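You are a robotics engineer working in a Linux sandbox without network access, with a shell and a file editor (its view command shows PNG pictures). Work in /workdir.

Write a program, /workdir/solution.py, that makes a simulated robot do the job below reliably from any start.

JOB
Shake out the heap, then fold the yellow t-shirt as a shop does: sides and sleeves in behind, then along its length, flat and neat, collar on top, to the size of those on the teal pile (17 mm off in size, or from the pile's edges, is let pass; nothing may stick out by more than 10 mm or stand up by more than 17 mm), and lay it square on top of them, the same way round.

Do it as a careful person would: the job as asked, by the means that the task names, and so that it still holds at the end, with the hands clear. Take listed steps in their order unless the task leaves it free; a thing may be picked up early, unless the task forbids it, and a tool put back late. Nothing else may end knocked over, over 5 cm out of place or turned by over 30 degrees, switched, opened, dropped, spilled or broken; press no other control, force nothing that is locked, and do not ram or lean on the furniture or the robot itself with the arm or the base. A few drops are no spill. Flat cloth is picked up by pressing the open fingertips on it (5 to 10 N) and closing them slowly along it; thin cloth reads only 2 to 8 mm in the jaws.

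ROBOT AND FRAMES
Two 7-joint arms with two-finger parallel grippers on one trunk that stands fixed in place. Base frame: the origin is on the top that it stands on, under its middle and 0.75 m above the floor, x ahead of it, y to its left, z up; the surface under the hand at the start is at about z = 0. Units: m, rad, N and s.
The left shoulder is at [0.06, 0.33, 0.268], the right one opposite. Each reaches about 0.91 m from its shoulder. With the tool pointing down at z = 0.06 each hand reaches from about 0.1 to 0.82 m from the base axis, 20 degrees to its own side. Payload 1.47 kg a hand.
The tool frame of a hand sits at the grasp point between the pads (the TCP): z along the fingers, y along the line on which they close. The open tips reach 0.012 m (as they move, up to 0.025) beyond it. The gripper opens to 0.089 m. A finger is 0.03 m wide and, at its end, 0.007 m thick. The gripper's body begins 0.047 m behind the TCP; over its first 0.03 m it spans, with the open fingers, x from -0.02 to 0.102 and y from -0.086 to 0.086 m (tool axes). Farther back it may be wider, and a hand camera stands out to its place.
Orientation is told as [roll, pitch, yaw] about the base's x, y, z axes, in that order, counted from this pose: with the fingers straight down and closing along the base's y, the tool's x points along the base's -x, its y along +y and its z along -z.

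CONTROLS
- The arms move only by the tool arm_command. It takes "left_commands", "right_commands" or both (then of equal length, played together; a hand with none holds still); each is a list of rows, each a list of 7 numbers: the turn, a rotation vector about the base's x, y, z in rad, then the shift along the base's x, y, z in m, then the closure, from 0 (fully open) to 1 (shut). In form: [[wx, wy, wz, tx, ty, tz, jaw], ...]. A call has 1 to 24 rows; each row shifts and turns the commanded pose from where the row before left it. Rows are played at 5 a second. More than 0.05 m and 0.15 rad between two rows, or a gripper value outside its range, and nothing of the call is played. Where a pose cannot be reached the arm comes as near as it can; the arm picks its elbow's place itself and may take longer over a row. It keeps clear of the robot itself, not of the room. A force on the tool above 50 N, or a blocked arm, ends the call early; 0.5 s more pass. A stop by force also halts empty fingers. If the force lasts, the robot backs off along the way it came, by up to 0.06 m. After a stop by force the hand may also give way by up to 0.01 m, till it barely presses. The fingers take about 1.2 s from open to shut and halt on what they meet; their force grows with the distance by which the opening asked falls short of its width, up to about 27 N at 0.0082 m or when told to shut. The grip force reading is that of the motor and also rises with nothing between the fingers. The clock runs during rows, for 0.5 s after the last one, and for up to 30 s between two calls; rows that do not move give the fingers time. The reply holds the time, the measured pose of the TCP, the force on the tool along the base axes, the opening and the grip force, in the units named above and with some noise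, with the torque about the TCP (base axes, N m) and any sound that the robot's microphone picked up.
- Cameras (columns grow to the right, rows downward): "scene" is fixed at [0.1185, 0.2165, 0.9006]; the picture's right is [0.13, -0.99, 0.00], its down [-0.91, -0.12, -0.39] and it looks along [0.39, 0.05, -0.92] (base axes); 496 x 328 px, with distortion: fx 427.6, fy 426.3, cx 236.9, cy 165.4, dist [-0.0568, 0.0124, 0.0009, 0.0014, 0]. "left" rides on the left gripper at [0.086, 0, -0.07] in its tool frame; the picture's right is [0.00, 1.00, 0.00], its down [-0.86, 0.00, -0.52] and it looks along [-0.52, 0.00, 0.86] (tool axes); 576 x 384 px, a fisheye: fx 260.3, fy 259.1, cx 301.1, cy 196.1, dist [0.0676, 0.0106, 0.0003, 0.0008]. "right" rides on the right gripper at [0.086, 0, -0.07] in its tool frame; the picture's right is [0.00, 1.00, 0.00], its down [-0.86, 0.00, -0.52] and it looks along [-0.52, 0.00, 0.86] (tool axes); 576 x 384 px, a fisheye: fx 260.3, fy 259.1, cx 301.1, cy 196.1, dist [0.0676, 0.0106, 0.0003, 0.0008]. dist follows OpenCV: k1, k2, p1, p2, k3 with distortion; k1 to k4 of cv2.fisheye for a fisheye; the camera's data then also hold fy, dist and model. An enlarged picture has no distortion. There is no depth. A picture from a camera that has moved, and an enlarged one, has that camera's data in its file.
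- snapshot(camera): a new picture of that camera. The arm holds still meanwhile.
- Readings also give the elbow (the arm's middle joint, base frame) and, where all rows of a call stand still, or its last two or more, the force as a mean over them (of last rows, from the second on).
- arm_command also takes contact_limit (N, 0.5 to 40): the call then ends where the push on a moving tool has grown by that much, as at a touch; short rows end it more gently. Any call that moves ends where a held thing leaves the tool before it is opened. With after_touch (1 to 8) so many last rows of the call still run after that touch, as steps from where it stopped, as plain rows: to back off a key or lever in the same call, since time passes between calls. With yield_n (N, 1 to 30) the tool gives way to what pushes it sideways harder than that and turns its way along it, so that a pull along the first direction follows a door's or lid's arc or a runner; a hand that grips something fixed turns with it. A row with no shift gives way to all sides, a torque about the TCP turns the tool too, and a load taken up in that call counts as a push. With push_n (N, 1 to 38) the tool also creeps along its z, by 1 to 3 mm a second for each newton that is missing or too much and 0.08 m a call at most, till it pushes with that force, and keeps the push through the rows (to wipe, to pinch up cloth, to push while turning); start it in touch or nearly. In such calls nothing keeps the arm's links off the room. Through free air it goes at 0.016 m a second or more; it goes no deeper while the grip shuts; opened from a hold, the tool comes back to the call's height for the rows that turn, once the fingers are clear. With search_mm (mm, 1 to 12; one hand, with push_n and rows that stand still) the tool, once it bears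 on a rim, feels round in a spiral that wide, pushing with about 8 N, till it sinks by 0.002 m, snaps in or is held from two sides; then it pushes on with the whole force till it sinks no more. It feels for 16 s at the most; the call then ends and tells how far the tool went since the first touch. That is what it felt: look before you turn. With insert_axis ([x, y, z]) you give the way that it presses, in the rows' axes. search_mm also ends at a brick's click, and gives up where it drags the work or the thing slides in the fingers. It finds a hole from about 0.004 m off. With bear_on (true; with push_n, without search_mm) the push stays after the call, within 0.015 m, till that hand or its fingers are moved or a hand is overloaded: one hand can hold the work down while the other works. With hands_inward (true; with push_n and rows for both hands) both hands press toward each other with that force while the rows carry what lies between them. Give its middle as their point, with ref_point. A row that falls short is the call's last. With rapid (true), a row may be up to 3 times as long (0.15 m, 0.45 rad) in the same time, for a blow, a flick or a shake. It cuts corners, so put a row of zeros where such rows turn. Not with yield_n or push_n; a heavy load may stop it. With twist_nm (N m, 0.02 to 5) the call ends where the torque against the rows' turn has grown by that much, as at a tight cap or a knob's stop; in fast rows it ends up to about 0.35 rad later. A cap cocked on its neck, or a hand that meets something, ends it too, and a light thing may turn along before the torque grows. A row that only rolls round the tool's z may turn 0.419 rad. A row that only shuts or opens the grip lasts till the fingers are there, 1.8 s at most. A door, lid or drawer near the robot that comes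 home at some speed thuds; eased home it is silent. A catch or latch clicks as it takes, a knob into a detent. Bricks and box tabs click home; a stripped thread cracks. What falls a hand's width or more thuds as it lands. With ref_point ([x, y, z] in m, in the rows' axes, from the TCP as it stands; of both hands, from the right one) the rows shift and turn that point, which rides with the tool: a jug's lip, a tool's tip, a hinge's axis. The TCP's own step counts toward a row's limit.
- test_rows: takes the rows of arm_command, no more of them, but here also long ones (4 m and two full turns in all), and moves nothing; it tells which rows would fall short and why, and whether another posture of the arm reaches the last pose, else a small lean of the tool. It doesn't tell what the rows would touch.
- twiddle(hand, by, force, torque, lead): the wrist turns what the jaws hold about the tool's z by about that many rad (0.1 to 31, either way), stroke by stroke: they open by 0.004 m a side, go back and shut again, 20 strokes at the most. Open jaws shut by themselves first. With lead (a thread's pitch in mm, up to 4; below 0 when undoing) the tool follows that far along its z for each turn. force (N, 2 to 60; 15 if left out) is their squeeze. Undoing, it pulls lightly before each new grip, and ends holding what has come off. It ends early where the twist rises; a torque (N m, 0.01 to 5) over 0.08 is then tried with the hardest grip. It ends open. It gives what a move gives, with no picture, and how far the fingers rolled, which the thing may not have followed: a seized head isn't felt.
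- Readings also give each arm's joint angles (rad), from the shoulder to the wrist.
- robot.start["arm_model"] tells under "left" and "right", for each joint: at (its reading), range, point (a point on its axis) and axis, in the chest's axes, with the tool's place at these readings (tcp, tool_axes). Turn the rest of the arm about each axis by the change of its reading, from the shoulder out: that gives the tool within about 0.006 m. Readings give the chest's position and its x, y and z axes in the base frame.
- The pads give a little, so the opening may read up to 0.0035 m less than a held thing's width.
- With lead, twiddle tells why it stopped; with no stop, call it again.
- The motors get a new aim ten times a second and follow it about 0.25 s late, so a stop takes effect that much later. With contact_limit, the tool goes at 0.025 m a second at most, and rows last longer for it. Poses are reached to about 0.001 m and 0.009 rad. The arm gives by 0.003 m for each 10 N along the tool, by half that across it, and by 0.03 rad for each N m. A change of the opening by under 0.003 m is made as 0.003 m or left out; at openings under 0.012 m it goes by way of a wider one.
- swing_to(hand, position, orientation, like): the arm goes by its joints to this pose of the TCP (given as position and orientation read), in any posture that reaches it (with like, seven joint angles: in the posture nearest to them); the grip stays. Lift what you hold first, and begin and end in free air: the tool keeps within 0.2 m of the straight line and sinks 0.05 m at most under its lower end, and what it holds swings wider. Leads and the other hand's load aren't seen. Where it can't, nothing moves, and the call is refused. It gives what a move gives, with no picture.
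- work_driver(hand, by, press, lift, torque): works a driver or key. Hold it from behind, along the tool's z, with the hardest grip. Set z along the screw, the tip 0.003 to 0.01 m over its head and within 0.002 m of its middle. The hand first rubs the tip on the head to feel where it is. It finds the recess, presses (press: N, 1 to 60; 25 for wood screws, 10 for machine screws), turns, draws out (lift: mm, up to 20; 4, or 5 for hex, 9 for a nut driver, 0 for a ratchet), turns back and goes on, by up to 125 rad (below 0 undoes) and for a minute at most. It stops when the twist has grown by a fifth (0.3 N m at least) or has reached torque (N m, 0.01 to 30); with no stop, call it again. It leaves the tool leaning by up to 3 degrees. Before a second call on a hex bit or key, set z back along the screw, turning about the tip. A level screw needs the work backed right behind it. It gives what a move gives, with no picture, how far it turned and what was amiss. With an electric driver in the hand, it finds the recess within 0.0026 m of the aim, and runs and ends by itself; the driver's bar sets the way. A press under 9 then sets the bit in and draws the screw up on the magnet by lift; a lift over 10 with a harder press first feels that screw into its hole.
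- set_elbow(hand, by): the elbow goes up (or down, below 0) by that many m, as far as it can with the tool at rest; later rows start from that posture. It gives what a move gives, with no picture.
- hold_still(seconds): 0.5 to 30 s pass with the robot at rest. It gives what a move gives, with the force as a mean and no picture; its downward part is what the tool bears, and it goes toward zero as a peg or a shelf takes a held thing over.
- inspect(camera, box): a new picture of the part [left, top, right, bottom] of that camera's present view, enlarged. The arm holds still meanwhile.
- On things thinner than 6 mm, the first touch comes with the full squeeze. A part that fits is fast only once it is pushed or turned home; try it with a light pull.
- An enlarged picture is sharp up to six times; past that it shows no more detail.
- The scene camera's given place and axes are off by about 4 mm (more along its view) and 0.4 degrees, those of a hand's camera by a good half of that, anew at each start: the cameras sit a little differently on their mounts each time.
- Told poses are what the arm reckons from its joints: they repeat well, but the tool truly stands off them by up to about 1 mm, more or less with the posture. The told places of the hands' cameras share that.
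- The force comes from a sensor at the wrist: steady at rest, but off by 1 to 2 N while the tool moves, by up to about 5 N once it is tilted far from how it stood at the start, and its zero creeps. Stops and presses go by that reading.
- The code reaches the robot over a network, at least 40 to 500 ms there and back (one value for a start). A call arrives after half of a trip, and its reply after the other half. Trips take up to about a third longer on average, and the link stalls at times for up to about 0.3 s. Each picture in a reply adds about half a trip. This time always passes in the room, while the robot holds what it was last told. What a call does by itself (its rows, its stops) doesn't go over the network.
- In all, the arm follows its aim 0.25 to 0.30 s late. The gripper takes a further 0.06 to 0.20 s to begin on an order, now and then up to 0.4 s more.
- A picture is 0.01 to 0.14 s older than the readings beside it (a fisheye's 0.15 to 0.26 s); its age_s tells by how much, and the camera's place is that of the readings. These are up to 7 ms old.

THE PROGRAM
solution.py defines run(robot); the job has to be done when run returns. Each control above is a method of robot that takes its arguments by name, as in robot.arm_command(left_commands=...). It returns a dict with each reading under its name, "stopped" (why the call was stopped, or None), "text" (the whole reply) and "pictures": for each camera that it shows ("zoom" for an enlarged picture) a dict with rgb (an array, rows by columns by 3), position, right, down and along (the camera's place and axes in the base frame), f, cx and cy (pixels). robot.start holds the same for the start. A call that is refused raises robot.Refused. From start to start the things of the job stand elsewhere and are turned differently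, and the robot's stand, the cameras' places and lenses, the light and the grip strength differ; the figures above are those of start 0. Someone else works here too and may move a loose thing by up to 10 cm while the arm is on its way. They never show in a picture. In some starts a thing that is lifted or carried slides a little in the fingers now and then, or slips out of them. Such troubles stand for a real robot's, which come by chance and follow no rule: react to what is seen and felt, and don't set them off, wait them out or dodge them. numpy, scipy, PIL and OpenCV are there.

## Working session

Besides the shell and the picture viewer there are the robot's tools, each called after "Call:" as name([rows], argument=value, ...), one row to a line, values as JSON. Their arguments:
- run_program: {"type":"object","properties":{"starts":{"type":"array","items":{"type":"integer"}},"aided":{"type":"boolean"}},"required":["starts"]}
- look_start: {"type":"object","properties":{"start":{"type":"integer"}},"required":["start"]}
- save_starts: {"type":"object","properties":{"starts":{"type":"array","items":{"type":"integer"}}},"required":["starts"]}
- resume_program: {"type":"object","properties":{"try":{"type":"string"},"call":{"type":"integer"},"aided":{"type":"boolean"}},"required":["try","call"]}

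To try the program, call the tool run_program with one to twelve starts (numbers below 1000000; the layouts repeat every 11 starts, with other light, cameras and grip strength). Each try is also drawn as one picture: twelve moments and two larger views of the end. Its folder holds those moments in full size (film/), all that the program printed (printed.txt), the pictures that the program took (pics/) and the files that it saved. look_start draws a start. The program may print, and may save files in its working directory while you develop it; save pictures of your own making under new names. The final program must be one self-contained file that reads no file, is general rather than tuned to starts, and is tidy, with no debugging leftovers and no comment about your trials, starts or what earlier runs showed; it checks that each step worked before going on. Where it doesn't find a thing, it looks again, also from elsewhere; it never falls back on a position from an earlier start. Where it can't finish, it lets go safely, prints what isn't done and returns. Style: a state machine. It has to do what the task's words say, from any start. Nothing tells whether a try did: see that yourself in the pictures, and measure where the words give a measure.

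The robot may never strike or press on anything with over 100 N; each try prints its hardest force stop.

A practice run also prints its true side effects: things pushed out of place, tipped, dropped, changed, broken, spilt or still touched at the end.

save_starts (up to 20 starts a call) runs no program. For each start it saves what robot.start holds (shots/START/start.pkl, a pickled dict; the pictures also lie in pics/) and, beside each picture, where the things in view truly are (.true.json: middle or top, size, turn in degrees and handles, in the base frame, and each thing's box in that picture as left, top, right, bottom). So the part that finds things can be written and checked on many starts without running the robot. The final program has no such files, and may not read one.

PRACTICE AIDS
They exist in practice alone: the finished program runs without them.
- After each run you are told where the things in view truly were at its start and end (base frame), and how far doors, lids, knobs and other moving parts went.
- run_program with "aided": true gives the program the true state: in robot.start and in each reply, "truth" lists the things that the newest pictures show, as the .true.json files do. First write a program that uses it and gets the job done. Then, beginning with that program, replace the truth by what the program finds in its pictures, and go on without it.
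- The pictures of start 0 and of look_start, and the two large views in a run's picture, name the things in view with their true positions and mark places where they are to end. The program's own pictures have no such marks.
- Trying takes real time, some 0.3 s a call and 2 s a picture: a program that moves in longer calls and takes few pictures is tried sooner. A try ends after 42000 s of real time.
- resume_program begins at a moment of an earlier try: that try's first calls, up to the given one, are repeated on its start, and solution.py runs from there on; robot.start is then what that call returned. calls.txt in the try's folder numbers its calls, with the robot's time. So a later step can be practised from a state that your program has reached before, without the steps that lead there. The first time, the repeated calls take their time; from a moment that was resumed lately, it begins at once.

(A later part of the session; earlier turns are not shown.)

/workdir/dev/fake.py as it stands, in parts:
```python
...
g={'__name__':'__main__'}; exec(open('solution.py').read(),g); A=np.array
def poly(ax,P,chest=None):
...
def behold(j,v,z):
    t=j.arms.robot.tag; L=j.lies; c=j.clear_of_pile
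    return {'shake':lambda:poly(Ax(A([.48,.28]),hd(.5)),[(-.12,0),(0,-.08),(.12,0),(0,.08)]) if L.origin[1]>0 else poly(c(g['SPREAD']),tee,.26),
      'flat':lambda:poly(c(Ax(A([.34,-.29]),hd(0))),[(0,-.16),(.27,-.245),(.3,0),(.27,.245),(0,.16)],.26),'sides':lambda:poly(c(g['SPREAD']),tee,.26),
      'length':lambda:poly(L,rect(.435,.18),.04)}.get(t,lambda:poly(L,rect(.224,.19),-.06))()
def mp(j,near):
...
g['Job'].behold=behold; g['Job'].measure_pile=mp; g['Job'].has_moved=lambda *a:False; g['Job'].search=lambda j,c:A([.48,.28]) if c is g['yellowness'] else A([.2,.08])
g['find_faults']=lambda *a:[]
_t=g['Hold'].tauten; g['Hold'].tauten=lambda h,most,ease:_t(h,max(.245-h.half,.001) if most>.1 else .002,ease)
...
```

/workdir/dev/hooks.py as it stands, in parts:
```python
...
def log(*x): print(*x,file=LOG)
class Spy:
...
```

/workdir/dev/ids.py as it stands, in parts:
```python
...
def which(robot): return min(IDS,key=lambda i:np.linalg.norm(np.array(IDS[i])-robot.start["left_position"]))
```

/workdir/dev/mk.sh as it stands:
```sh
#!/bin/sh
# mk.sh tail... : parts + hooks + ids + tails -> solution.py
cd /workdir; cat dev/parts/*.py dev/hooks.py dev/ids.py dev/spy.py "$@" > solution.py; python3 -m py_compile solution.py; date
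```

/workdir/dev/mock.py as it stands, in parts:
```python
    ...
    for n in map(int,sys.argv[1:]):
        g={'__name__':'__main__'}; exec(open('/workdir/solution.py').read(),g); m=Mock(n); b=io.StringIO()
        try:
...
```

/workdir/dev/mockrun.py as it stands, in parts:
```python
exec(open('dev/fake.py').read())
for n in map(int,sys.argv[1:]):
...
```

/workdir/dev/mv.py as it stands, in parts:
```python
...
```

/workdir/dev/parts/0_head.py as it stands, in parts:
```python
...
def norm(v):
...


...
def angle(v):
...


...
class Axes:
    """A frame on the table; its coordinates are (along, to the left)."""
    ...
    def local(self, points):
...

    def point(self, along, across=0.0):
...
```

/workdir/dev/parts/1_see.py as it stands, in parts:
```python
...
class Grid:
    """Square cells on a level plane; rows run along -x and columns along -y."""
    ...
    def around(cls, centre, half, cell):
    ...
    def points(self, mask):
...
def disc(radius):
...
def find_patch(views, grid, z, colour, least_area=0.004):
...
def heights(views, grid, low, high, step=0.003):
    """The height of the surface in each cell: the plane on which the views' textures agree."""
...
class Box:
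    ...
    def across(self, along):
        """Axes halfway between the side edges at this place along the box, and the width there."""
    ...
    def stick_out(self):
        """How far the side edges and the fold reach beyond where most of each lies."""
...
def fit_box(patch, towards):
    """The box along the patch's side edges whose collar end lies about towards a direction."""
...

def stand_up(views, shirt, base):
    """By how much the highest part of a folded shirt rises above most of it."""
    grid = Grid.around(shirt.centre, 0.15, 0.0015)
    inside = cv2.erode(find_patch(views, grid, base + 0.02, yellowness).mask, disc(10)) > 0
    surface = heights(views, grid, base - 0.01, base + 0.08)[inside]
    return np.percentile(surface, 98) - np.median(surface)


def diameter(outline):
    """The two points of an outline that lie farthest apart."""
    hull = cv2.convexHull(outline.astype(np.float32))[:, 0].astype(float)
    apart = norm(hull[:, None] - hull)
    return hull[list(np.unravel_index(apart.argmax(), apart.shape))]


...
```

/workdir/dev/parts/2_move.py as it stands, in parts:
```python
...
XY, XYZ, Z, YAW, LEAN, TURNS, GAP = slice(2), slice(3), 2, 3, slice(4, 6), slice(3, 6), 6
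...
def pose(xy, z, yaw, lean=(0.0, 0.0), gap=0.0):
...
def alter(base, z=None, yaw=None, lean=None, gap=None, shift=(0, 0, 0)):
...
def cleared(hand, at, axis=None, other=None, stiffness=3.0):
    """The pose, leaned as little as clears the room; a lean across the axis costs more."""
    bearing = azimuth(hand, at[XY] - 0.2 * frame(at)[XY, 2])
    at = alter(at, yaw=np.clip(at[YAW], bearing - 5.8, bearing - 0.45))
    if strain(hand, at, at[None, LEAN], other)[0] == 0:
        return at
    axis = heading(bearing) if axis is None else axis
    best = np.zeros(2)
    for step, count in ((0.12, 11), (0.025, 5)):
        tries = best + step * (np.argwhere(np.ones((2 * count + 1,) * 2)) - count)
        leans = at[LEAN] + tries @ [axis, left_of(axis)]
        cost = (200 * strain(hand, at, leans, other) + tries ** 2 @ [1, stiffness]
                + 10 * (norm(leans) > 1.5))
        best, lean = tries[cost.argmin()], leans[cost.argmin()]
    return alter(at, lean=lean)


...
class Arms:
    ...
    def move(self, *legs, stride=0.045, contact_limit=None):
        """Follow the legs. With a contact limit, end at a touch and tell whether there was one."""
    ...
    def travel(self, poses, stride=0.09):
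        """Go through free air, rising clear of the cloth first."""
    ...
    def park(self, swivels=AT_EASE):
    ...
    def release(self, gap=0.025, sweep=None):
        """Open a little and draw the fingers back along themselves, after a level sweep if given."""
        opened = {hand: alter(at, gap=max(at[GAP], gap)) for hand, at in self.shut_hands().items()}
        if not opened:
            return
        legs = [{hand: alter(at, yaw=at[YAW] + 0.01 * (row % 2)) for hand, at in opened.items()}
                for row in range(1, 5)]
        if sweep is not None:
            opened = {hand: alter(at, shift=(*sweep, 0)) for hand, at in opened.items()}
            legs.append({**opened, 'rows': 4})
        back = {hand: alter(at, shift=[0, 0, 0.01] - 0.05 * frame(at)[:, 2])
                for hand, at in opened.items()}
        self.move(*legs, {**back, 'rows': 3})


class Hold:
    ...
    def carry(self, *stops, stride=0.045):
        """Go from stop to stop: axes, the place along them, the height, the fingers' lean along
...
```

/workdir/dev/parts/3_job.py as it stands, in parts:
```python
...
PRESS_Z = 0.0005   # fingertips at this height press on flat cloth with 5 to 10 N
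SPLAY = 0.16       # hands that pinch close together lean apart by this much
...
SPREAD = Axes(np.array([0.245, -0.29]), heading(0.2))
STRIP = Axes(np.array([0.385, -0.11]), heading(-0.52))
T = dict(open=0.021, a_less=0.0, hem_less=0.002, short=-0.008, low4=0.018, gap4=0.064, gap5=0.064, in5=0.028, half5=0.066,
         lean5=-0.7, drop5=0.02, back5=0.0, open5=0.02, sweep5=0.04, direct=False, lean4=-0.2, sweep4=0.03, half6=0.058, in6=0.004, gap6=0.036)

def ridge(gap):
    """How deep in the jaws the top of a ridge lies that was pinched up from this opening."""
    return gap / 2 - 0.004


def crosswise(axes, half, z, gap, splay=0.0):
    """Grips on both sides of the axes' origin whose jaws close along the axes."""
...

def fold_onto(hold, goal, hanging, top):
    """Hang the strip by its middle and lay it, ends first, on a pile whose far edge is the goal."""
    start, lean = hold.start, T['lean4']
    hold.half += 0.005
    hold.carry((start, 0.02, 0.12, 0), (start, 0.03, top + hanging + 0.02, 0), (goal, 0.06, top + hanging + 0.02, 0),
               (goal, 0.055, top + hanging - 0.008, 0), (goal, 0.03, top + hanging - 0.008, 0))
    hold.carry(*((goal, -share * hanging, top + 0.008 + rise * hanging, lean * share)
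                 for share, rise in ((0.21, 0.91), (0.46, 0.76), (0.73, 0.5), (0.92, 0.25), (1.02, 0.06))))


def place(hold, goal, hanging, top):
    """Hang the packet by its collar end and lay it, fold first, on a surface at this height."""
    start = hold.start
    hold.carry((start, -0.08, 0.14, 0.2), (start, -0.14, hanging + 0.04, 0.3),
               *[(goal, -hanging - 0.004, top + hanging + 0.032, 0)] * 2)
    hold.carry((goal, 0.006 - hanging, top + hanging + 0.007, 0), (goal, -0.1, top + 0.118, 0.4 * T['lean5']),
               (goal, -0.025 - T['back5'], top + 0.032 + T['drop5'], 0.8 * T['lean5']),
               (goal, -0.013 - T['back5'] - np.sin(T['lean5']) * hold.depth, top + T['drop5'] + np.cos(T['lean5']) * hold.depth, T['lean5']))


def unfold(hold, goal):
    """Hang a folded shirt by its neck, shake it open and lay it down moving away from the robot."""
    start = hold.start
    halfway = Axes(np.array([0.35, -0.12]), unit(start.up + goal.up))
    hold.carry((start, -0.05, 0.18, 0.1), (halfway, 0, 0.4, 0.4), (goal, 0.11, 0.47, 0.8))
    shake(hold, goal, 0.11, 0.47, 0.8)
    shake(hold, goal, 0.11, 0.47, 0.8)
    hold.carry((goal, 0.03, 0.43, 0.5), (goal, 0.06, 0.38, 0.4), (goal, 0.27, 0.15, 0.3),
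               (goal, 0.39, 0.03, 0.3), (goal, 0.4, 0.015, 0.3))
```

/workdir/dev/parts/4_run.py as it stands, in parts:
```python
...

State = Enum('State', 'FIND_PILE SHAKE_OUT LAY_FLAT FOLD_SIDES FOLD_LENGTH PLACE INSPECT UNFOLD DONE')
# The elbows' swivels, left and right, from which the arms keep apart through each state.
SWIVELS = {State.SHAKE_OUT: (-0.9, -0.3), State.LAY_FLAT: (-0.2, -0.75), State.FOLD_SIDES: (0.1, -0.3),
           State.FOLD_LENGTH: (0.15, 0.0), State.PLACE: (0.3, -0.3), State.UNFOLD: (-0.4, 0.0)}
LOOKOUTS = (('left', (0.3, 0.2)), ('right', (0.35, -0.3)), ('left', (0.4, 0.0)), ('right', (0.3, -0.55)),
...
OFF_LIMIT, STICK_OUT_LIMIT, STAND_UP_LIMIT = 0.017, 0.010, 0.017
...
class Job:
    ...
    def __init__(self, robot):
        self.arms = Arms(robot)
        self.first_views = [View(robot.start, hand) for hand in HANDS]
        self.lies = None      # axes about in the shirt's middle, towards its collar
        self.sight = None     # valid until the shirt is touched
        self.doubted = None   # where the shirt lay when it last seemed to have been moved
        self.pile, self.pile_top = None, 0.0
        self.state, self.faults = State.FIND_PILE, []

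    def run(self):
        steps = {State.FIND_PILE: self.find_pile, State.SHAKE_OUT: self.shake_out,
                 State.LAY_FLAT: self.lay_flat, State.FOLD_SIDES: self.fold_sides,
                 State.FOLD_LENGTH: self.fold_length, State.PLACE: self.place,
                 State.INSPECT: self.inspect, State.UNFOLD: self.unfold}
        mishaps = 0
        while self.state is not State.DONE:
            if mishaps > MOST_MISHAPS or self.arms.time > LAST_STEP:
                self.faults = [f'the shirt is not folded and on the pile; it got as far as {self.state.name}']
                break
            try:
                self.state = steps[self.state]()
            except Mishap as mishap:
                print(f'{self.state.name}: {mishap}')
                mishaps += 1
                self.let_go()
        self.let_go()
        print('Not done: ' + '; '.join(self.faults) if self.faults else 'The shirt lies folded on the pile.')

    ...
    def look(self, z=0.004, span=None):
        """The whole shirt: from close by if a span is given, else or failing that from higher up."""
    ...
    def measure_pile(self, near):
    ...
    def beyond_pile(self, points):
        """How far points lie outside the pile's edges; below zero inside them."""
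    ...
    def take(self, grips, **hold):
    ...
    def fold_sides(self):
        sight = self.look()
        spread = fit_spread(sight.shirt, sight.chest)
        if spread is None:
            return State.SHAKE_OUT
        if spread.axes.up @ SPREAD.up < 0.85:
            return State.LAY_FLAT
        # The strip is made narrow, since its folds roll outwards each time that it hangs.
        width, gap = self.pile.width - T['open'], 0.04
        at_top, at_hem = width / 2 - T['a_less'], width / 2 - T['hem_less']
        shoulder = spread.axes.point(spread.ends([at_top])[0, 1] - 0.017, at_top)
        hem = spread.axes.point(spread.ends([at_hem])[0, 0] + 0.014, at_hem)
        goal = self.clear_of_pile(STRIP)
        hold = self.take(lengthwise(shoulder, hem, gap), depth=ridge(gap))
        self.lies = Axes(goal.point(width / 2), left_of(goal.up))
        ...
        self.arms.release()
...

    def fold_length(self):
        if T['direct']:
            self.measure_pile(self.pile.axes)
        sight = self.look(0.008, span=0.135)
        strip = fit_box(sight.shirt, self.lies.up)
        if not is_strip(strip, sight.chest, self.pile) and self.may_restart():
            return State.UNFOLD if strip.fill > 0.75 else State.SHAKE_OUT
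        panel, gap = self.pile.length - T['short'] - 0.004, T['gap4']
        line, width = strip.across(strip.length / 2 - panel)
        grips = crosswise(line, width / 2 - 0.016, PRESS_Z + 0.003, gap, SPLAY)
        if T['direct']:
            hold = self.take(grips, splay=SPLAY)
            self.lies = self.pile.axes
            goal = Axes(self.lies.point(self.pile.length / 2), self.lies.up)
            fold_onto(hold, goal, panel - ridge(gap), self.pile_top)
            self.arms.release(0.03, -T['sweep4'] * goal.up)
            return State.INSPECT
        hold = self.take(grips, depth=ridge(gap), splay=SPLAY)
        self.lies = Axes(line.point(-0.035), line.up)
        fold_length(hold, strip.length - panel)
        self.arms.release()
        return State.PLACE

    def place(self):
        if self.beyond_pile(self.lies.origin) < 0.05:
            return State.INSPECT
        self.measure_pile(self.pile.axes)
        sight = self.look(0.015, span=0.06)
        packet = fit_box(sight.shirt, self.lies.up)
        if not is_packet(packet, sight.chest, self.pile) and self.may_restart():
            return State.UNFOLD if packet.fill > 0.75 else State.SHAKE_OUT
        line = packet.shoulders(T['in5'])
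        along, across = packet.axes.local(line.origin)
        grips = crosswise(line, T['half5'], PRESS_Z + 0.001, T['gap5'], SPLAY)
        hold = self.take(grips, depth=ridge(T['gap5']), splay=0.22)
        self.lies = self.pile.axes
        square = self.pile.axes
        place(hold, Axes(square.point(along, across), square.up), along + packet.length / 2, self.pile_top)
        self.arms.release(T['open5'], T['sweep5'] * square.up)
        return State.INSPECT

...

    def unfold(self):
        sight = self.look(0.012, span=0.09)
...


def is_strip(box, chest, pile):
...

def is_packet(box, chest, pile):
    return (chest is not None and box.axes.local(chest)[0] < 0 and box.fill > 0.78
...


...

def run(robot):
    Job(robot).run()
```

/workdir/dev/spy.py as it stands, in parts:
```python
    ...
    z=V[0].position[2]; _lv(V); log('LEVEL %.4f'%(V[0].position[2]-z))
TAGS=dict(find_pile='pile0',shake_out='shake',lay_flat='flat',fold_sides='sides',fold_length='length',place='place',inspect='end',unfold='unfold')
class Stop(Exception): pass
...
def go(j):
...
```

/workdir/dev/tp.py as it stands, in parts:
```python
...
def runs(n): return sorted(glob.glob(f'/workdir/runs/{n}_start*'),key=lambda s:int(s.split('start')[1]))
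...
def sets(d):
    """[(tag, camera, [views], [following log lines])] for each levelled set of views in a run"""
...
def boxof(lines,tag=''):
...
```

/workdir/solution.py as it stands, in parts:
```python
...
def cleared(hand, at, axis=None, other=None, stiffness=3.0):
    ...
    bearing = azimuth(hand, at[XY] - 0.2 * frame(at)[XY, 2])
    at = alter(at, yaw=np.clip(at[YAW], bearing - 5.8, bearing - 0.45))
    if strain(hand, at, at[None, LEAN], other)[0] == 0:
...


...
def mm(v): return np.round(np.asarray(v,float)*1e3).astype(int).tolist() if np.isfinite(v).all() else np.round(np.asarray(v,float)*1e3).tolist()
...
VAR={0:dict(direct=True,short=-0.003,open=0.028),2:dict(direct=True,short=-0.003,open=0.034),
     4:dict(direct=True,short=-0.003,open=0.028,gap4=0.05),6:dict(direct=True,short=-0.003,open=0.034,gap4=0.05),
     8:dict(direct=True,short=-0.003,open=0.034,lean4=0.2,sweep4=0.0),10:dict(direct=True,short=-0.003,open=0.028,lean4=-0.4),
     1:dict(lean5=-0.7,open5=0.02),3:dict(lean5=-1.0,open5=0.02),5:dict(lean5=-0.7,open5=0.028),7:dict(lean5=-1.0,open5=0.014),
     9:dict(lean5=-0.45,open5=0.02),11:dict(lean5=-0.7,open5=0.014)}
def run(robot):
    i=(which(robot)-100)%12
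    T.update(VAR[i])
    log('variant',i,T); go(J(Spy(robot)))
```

View /workdir/view/a.png

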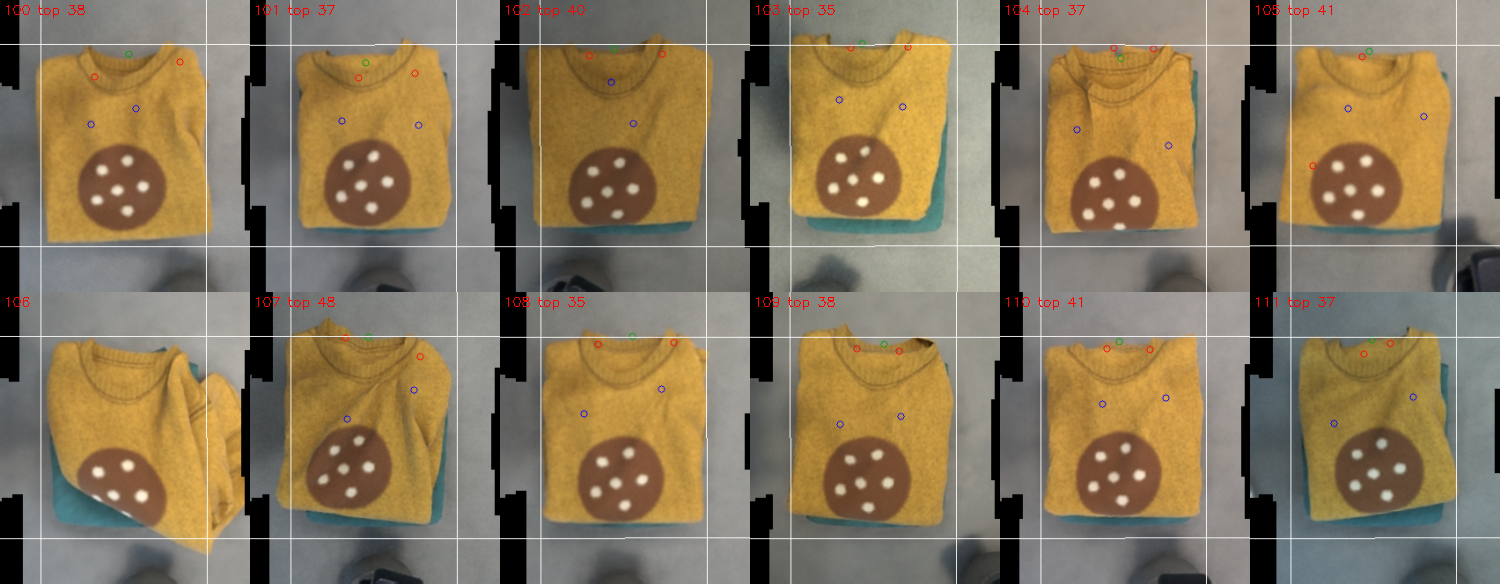

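```bash
cd /workdir
cat > /tmp/x.py <<'E'
import re
s=open('/workdir/solution.py').read()
s=s.replace('bearing - 5.8','bearing - 7.0').replace("T.update(VAR[i])","T.update(VAR[0])")
open('/workdir/solution.py','w').write(s)
E
python3 /tmp/x.py; for n in 100 102 104 105 109 110; do rm -f log.txt; python3 dev/mockrun.py $n 2>&1 | tail -1 | cut -c1-200; grep " length arm_command" log.txt | tail -3 | head -2 | sed -e 's/.* l \[/l [/;s/ f\[[^]]*\] g[0-9.]*//g' | cut -c1-170; done; rm -f log.txt
```

```text
100 186 sw 0.064
l [0.333, 0.256, 0.258] r [0.354, 0.089, 0.258] q [0.34, -0.74, -0.16, 2.59, 0.05, 1.23, -1.24] [0.09, 0.05, 0.84, 1.95, 0.08, 1.05, 2.34]
l [0.117, 0.221, 0.08] r [0.126, 0.06, 0.085] q [0.53, -0.34, 0.03, 2.93, 0.31, 1.26, -1.1] [0.28, -0.04, 1.04, 2.55, 0.52, 0.6, 2.34]
102 186 sw 0.066
l [0.292, 0.185, 0.258] r [0.373, 0.037, 0.258] q [0.41, -0.86, 0.06, 2.67, 0.15, 1.2, -0.66] [0.25, -0.01, 0.55, 1.98, 0.18, 1.13, 1.79]
l [0.092, 0.069, 0.086] r [0.173, -0.073, 0.085] q [0.71, -0.57, 0.73, 2.89, 0.71, 0.85, -0.23] [0.43, -0.36, 0.61, 2.78, 0.6, 0.86, 1.63]
104 186 sw 0.065
l [0.368, 0.182, 0.259] r [0.376, 0.014, 0.259] q [0.4, -0.51, -0.04, 2.45, 0.14, 1.14, -1.22] [-0.08, -0.16, 0.82, 2.1, 0.27, 1.07, 2.14]
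l [0.144, 0.167, 0.084] r [0.146, 0.004, 0.085] q [0.61, -0.47, 0.2, 2.92, 0.4, 1.09, -1.02] [0.23, -0.32, 1.02, 2.69, 0.83, 0.73, 2.1]
105 187 sw 0.065
l [0.372, 0.146, 0.258] r [0.331, -0.017, 0.258] q [0.37, -0.41, 0.06, 2.37, 0.2, 1.16, -1.47] [-0.09, -0.46, 0.79, 2.29, 0.48, 1.1, 2.29]
l [0.157, 0.199, 0.082] r [0.108, 0.039, 0.085] q [0.47, -0.41, 0.12, 2.91, 0.34, 1.16, -1.47] [0.14, -0.41, 1.28, 2.65, 1.02, 0.69, 2.42]
109 188 sw 0.070
l [0.423, 0.021, 0.258] r [0.328, -0.119, 0.258] q [0.4, -0.09, 0.23, 2.09, 0.21, 1.02, -1.65] [-0.19, -0.77, 0.66, 2.49, 0.57, 1.21, 2.35]
l [0.238, 0.151, 0.085] r [0.141, 0.013, 0.085] q [0.45, -0.35, 0.23, 2.81, 0.32, 0.9, -1.75] [0.06, -0.74, 1.31, 2.73, 1.28, 0.88, 2.55]
110 187 sw 0.065
l [0.374, 0.133, 0.259] r [0.364, -0.034, 0.259] q [0.37, -0.41, 0.09, 2.37, 0.2, 1.13, -1.25] [-0.22, -0.39, 0.82, 2.23, 0.46, 1.13, 2.02]
l [0.148, 0.142, 0.084] r [0.134, -0.021, 0.085] q [0.59, -0.47, 0.29, 2.91, 0.49, 1.03, -1.12] [0.18, -0.58, 1.1, 2.77, 1.07, 0.89, 2.05]
```

```bash
cd /workdir; python3 - <<'E'
import re
def sub(p,a,b):
    s=open(p).read(); assert a in s,(p,a); open(p,'w').write(s.replace(a,b))
def cut(p,a,b,new=''):
    s=open(p).read(); i=s.index(a); j=s.index(b,i); open(p,'w').write(s[:i]+new+s[j:])
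M,J,R,S='dev/parts/2_move.py','dev/parts/3_job.py','dev/parts/4_run.py','dev/parts/1_see.py'
sub(M,"np.clip(at[YAW], bearing - 5.8, bearing - 0.45)","np.clip(at[YAW], min(bearing, 0.45) - 5.8, bearing - 0.45)")
sub(M,"after a level sweep if given","after a sweep if given")
sub(M,"alter(at, shift=(*sweep, 0))","alter(at, shift=sweep)")
cut(J,"T = dict(","\n\n\ndef ridge","""T = dict(open=0.012, hem_less=0.004, short=-0.006, gap4=0.064, lean4=-0.2, open4=0.04, sweep4=0.03, rise4=0.02, ahead=0.007,
         stride4=0.045, splay4=0.16, half6=0.058, in6=0.004, gap6=0.036)""")
cut(J,"def fold_length(","def unfold(",'''def fold_onto(hold, goal, hanging, top):
    """Hang the strip by its middle and lay it, ends first, on a pile whose far edge is the goal."""
    start, lean, high = hold.start, T['lean4'], top + hanging
    hold.half += 0.005
    hold.carry((start, 0.02, 0.12, 0), (start, 0.03, high + 0.02, 0), (goal, 0.06, high + 0.02, 0),
               (goal, 0.055, high - 0.008, 0), (goal, 0.03, high - 0.008, 0), stride=T['stride4'])
    hold.carry(*((goal, -share * hanging, top + 0.008 + rise * hanging, lean * share)
                 for share, rise in ((0.21, 0.91), (0.46, 0.76), (0.73, 0.5), (0.92, 0.25), (1.02, 0.06))))


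def nudge_sides(arms, axes, stations, half, top):
    """At each station along the axes, push both side edges in until they are this far from them."""
    def fingers(along, apart):
        return crosswise(Axes(axes.point(along), axes.up), apart + 0.015, top + 0.004, 0.044, 0.1)

    arms.travel({hand: alter(at, shift=(0, 0, 0.08)) for hand, at in fingers(stations[0], 0.13).items()})
    legs = []
    for along in stations:
        wide, tight = fingers(along, 0.13), fingers(along, half)
        legs += [wide, {**tight, 'rows': 4}, tight, {**wide, 'rows': 2}]
    arms.move(*legs)


def pat(arms, spots, up, top):
    """Press lightly on each of these spots of a folded shirt."""
    for spot in spots:
        at = cleared('left', pose(spot, top + 0.004, angle(up) - 1.5 * np.pi, gap=0.02))
        arms.travel({'left': alter(at, z=top + 0.05)})
        arms.move({'left': at}, contact_limit=6.0)


''')
cut(S,"def stand_up(","def diameter(",'''def find_bump(views, shirt, base):
    """Where a folded shirt is highest, and by how much it rises there above most of it."""
    grid = Grid.around(shirt.centre, 0.15, 0.0015)
    inside = cv2.erode(find_patch(views, grid, base + 0.02, yellowness).mask, disc(10)) > 0
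    surface = heights(views, grid, base - 0.01, base + 0.08)[inside]
    usual, peak = np.percentile(surface, (50, 98))
    highest = grid.points(inside)[surface >= peak]
    return highest[norm(highest[:, None] - highest).sum(1).argmin()], peak - usual


''')
sub(R,"FOLD_LENGTH PLACE INSPECT UNFOLD DONE","FOLD_LENGTH INSPECT NUDGE PAT UNFOLD DONE")
sub(R,"State.PLACE: (0.3, -0.3)","State.NUDGE: (0.3, -0.3)")
sub(R,"""State.FOLD_LENGTH: self.fold_length, State.PLACE: self.place,
                 State.INSPECT: self.inspect, State.UNFOLD: self.unfold}""","""State.FOLD_LENGTH: self.fold_length, State.INSPECT: self.inspect,
                 State.NUDGE: self.nudge, State.PAT: self.pat, State.UNFOLD: self.unfold}""")
sub(R,"""        self.state, self.faults = State.FIND_PILE, []""","""        self.result = None    # the folded shirt as last inspected
        self.nudges = self.pats = 0
        self.state, self.faults = State.FIND_PILE, []""")
sub(R,"width / 2 - T['a_less'], width","width / 2, width")
cut(R,"    def fold_length(self):","    def unfold(self):",'''    def fold_length(self):
        self.measure_pile(self.pile.axes)
        sight = self.look(0.008, span=0.135)
        if self.beyond_pile(self.lies.origin) < 0.02:
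            return State.INSPECT
        strip = fit_box(sight.shirt, self.lies.up)
        if not is_strip(strip, sight.chest, self.pile) and self.may_restart():
            return State.UNFOLD if strip.fill > 0.75 else State.SHAKE_OUT
        panel, gap = self.pile.length - T['short'] - 0.004, T['gap4']
        line, width = strip.across(strip.length / 2 - panel)
        hold = self.take(crosswise(line, width / 2 - 0.016, PRESS_Z + 0.003, gap, SPLAY), splay=T['splay4'])
        self.lies, self.nudges, self.pats = self.pile.axes, 0, 0
        goal = Axes(self.lies.point(self.pile.length / 2 + T['ahead']), self.lies.up)
        fold_onto(hold, goal, panel - ridge(gap), self.pile_top)
        self.arms.release(T['open4'], np.r_[-T['sweep4'] * goal.up, T['rise4']])
        return State.INSPECT

    def inspect(self):
        self.result = result = Result(self.look(0.012, span=0.06), self.pile, self.pile_top)
        self.faults = result.faults()
        if self.nudges < 3 and (result.box.width > self.pile.width + 0.008 or result.box.stick_out() > 0.007):
            return State.NUDGE
        if self.pats < 1:
            return State.PAT
        if not self.faults or not self.may_restart():
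            return State.DONE
        print('INSPECT: ' + '; '.join(self.faults))
        return State.UNFOLD

    def nudge(self):
        self.arms.park(SWIVELS[self.state])
        half = self.pile.width / 2 - 0.018 - 0.005 * self.nudges
        self.sight, self.nudges = None, self.nudges + 1
        nudge_sides(self.arms, self.result.box.axes, (0.062, 0.034, 0.0), half, self.pile_top)
        return State.INSPECT

    def pat(self):
        self.sight, self.pats = None, self.pats + 1
        pat(self.arms, [self.result.bump], self.pile.axes.up, self.pile_top)
        return State.INSPECT

''')
cut(R,"def is_packet(","def run(robot)",'''class Result:
    """The folded shirt on the pile, held against the job's measures."""

    def __init__(self, sight, pile, pile_top):
        self.sight, self.pile, self.pile_top = sight, pile, pile_top
        self.box = fit_box(sight.shirt, pile.axes.up)
        self.bump, self.stand_up = find_bump(sight.views, sight.shirt, pile_top)

    def faults(self):
        sight, pile, box = self.sight, self.pile, self.box
        outline = pile.axes.local(sight.shirt.outline)
        teal = find_patch(sight.views, sight.shirt.grid, self.pile_top - 0.015, tealness, 0.0005)
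        shift = (np.abs(pile.axes.local(teal.outline)) - pile.size / 2).max() if teal else 0
        edges = np.abs(np.abs([outline.min(0), outline.max(0)]) - pile.size / 2).max()
        measures = (('its size is off', np.abs(box.size - pile.size).max(), OFF_LIMIT),
                    ("it is off the pile's edges", edges, OFF_LIMIT),
                    ('the pile has been moved', shift, OFF_LIMIT),
                    ('a part sticks out', box.stick_out(), STICK_OUT_LIMIT),
                    ('a part stands up', self.stand_up, STAND_UP_LIMIT))
        log('MEASURES', [round(1000 * float(m[1])) for m in measures], mm(pile.axes.local(self.bump)))
        faults = [f'{what} by {1000 * value:.0f} mm' for what, value, limit in measures if value > limit]
        if sight.chest is None or box.axes.local(sight.chest)[0] > 0:
            faults.append('its front does not lie on top the right way round')
        return faults


''')
sub('dev/spy.py',"place='place',inspect='end'","nudge='nudge',pat='pat',inspect='end'")
sub('dev/fake.py',"g['find_faults']=lambda *a:[]","g['find_bump']=lambda v,s,b:(s.centre+[.06,-.05],.01); g['find_patch']=lambda *a:None")
sub('dev/fake.py',"poly(L,rect(.224,.19),-.06)","poly(j.pile.axes,rect(.224,.21 if j.nudges<1 else .188),-.06)")
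E
cat > dev/m7.py <<'E'


class J(Dev):
    def may_restart(s): return False
    def before(s,tag):
        if s.arms.time>480: raise Stop('time')
RA=dict(open4=0.03,rise4=0.0,ahead=0.012); RC=dict(sweep4=0.0,rise4=0.002,lean4=0.0,ahead=0.005); F=dict(stride4=0.1)
VAR=[dict(**RA),dict(),dict(**RC),dict(open=0.018,**F),dict(open=0.018,**RA),dict(open=0.006),dict(**F),dict(open=0.018,**RC),
     dict(open=0.006,**RA,**F),dict(splay4=0.4),dict(open=0.018,splay4=0.4),dict(gap4=0.05)]
def run(robot):
    i=(which(robot)-100)%12
    T.update(VAR[i])
    log('variant',i,T); go(J(Spy(robot)))
E
sh dev/mk.sh dev/m7.py; (for n in 100 101 102 103 104 105 106 107 108 109 110 111; do python3 dev/mockrun.py $n 2>&1 | tail -2 | tr '\n' ' ' | sed 's/Not done[^0-9]*[0-9]* mm//' | cut -c1-200 > /tmp/m$n.txt & done; wait); for n in 100 101 102 103 104 105 106 107 108 109 110 111; do cat /tmp/m$n.txt; done; rm -f log.txt
```

```text
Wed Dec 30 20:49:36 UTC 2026
 100 198 sw 0.064 
The shirt lies folded on the pile. 101 202 sw 0.064 
 102 203 sw 0.066 
 103 195 sw 0.073 shake arms fore/wrist -0.002; shake arms fore/axis -0.002; 
 104 203 sw 0.065 
 105 205 sw 0.065 sides left f2 wall -0.007; sides left f1 wall -0.004; nudge right j7 0.093; 
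The shirt lies folded on the pile. 106 194 sw 0.067 
The shirt lies folded on the pile. 107 201 sw 0.064 
The shirt lies folded on the pile. 108 199 sw 0.067 
The shirt lies folded on the pile. 109 202 sw 0.070 nudge right j7 -0.024; end right j7 0.056; 
The shirt lies folded on the pile. 110 203 sw 0.065 
The shirt lies folded on the pile. 111 199 sw 0.065 
```

```bash
cd /workdir; python3 dev/mv.py 105 2>&1 | cut -c1-200 | head -4; ONLY="nudge length" python3 dev/swv.py 100 102 103 104 105 109 110 | cut -c1-260; rm -f log.txt; grep -n "wall" dev/mock.py | head -3 | cut -c1-250
```

```text
sides 70 {'left f2 wall': np.float64(-0.007), 'left f1 wall': np.float64(-0.004)} [0.49 0.08 0.03] [ 0.89  0.43 -0.45  2.56 -0.41 -0.46 -1.13] [ 0.28 -0.29  0.03] [ 0.99 -0.32 -0.77  2.92 -0.64  0.77 
nudge 118 {'right j7': np.float64(0.094)} [0.21 0.17 0.07] [ 0.31 -0.52  0.83  2.92  0.15  0.83 -0.99] [0.16 0.   0.07] [ 0.53 -0.21  0.82  2.76  0.33  0.45  2.96]
nudge 119 {'right j7': np.float64(0.093)} [0.23 0.22 0.07] [ 0.16 -0.5   0.97  2.93 -0.04  0.88 -0.88] [ 0.14 -0.05  0.07] [ 0.69 -0.41  0.73  2.9   0.52  0.53  2.84]
Not done: it is off the pile's edges by 19 mm
length best 0.3 0.0 arms 0.070 l lim 0.52 jump 0.35 room 0.037 wind 0.5 r lim 0.24 jump 0.36 room 0.012 wind 0.7 | L [-0.4  0.2  0.2  0.2  0.3  0.3  0.2  0.2 -0.1] R [-0.9 -0.5 -0.1  0.2  0.3 -0.1 -0.2 -0.2 -1. ]
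nudge best 0.0 0.6 arms 0.021 l lim 0.52 jump 0.22 room 0.151 wind 0.3 r lim 0.48 jump 0.45 room 0.039 wind 1.9 | L [0.7 0.7 0.7 0.7 0.7 0.7 0.7 0.7 0.7] R [-0.7 -0.4 -0.3 -0.1  0.2  0.1  0.7  0.7  0.2]
1:"""kinematic stand-in for the robot: checks row limits, reach, joint limits, shelf, wall, table, arm-arm distance"""
18:        s.t=0; s.calls=0; s.shelf=0.45 if n%11==6 else 0.50; s.wall=s.shelf+0.24; s.warn=[]
29:                note(h+' '+k+' shelf',d,0.008); note(h+' '+k+' wall',s.wall-P[:,0].max()-r,0.004)
```

```bash
cd /workdir; sed -i 's/State.NUDGE: (0.3, -0.3)/State.NUDGE: (0.0, 0.6)/; s/State.FOLD_LENGTH: (0.15, 0.0)/State.FOLD_LENGTH: (0.3, 0.0)/' dev/parts/4_run.py; sed -i 's/STRIP = Axes(np.array(\[0.385, -0.11\])/STRIP = Axes(np.array([0.375, -0.11])/' dev/parts/3_job.py; cat > dev/all.sh <<'E'
#!/bin/sh
cd /workdir; L=${*:-100 101 102 103 104 105 106 107 108 109 110 111}
(for n in $L; do python3 dev/mockrun.py $n 2>&1 | tail -1 | cut -c1-200 > /tmp/m$n.txt & done; wait); for n in $L; do cat /tmp/m$n.txt; done; rm -f log.txt
E
sh dev/mk.sh dev/m7.py; sh dev/all.sh; python3 - <<'E'
# the real Result class on saved pictures
import sys; sys.path.insert(0,'/workdir/dev'); import os; os.chdir('/workdir')
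from tp import *
import tp
g={'__name__':'__main__'}; exec(open('solution.py').read(),g)
for d in runs('021')[4:7:2]:
    S=sets(d); ax=[boxof(s[3]) for s in S if s[0].startswith('pile') and boxof(s[3])][-1]; V=[s for s in S if s[0]=='end'][-1][2]
    sh=g['find_patch'](V,g['Grid'](*g['TABLE']),0.053,g['yellowness']); s=g['Sight'](V,sh,g['find_print'](V,sh,0.053))
    r=g['Result'](s,g['Box'](g['Axes'](ax.origin,ax.up),.227,.188,1,None),0.041); print(d,r.faults(),ax.local(r.bump))
E
rm -f log.txt
```

```text
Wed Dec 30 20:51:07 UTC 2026
100 207 sw 0.064
101 207 sw 0.064
102 209 sw 0.066
103 203 sw 0.073 shake arms fore/wrist -0.002; shake arms fore/axis -0.002;
104 205 sw 0.065
105 214 sw 0.065
106 202 sw 0.067
107 207 sw 0.064
108 205 sw 0.067
109 207 sw 0.070
110 207 sw 0.065
111 206 sw 0.065
/workdir/runs/021_start104 ['a part stands up by 23 mm'] [ 0.04961305 -0.06549666]
/workdir/runs/021_start106 ['its size is off by 22 mm', "it is off the pile's edges by 23 mm", 'a part stands up by 17 mm'] [ 0.02441925 -0.07919894]
```

```bash
cd /workdir; ls runs | tail -1; tail -5 solution.py
```

```text
021_start111
     dict(open=0.006,**RA,**F),dict(splay4=0.4),dict(open=0.018,splay4=0.4),dict(gap4=0.05)]
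def run(robot):
    i=(which(robot)-100)%12
    T.update(VAR[i])
    log('variant',i,T); go(J(Spy(robot)))
```

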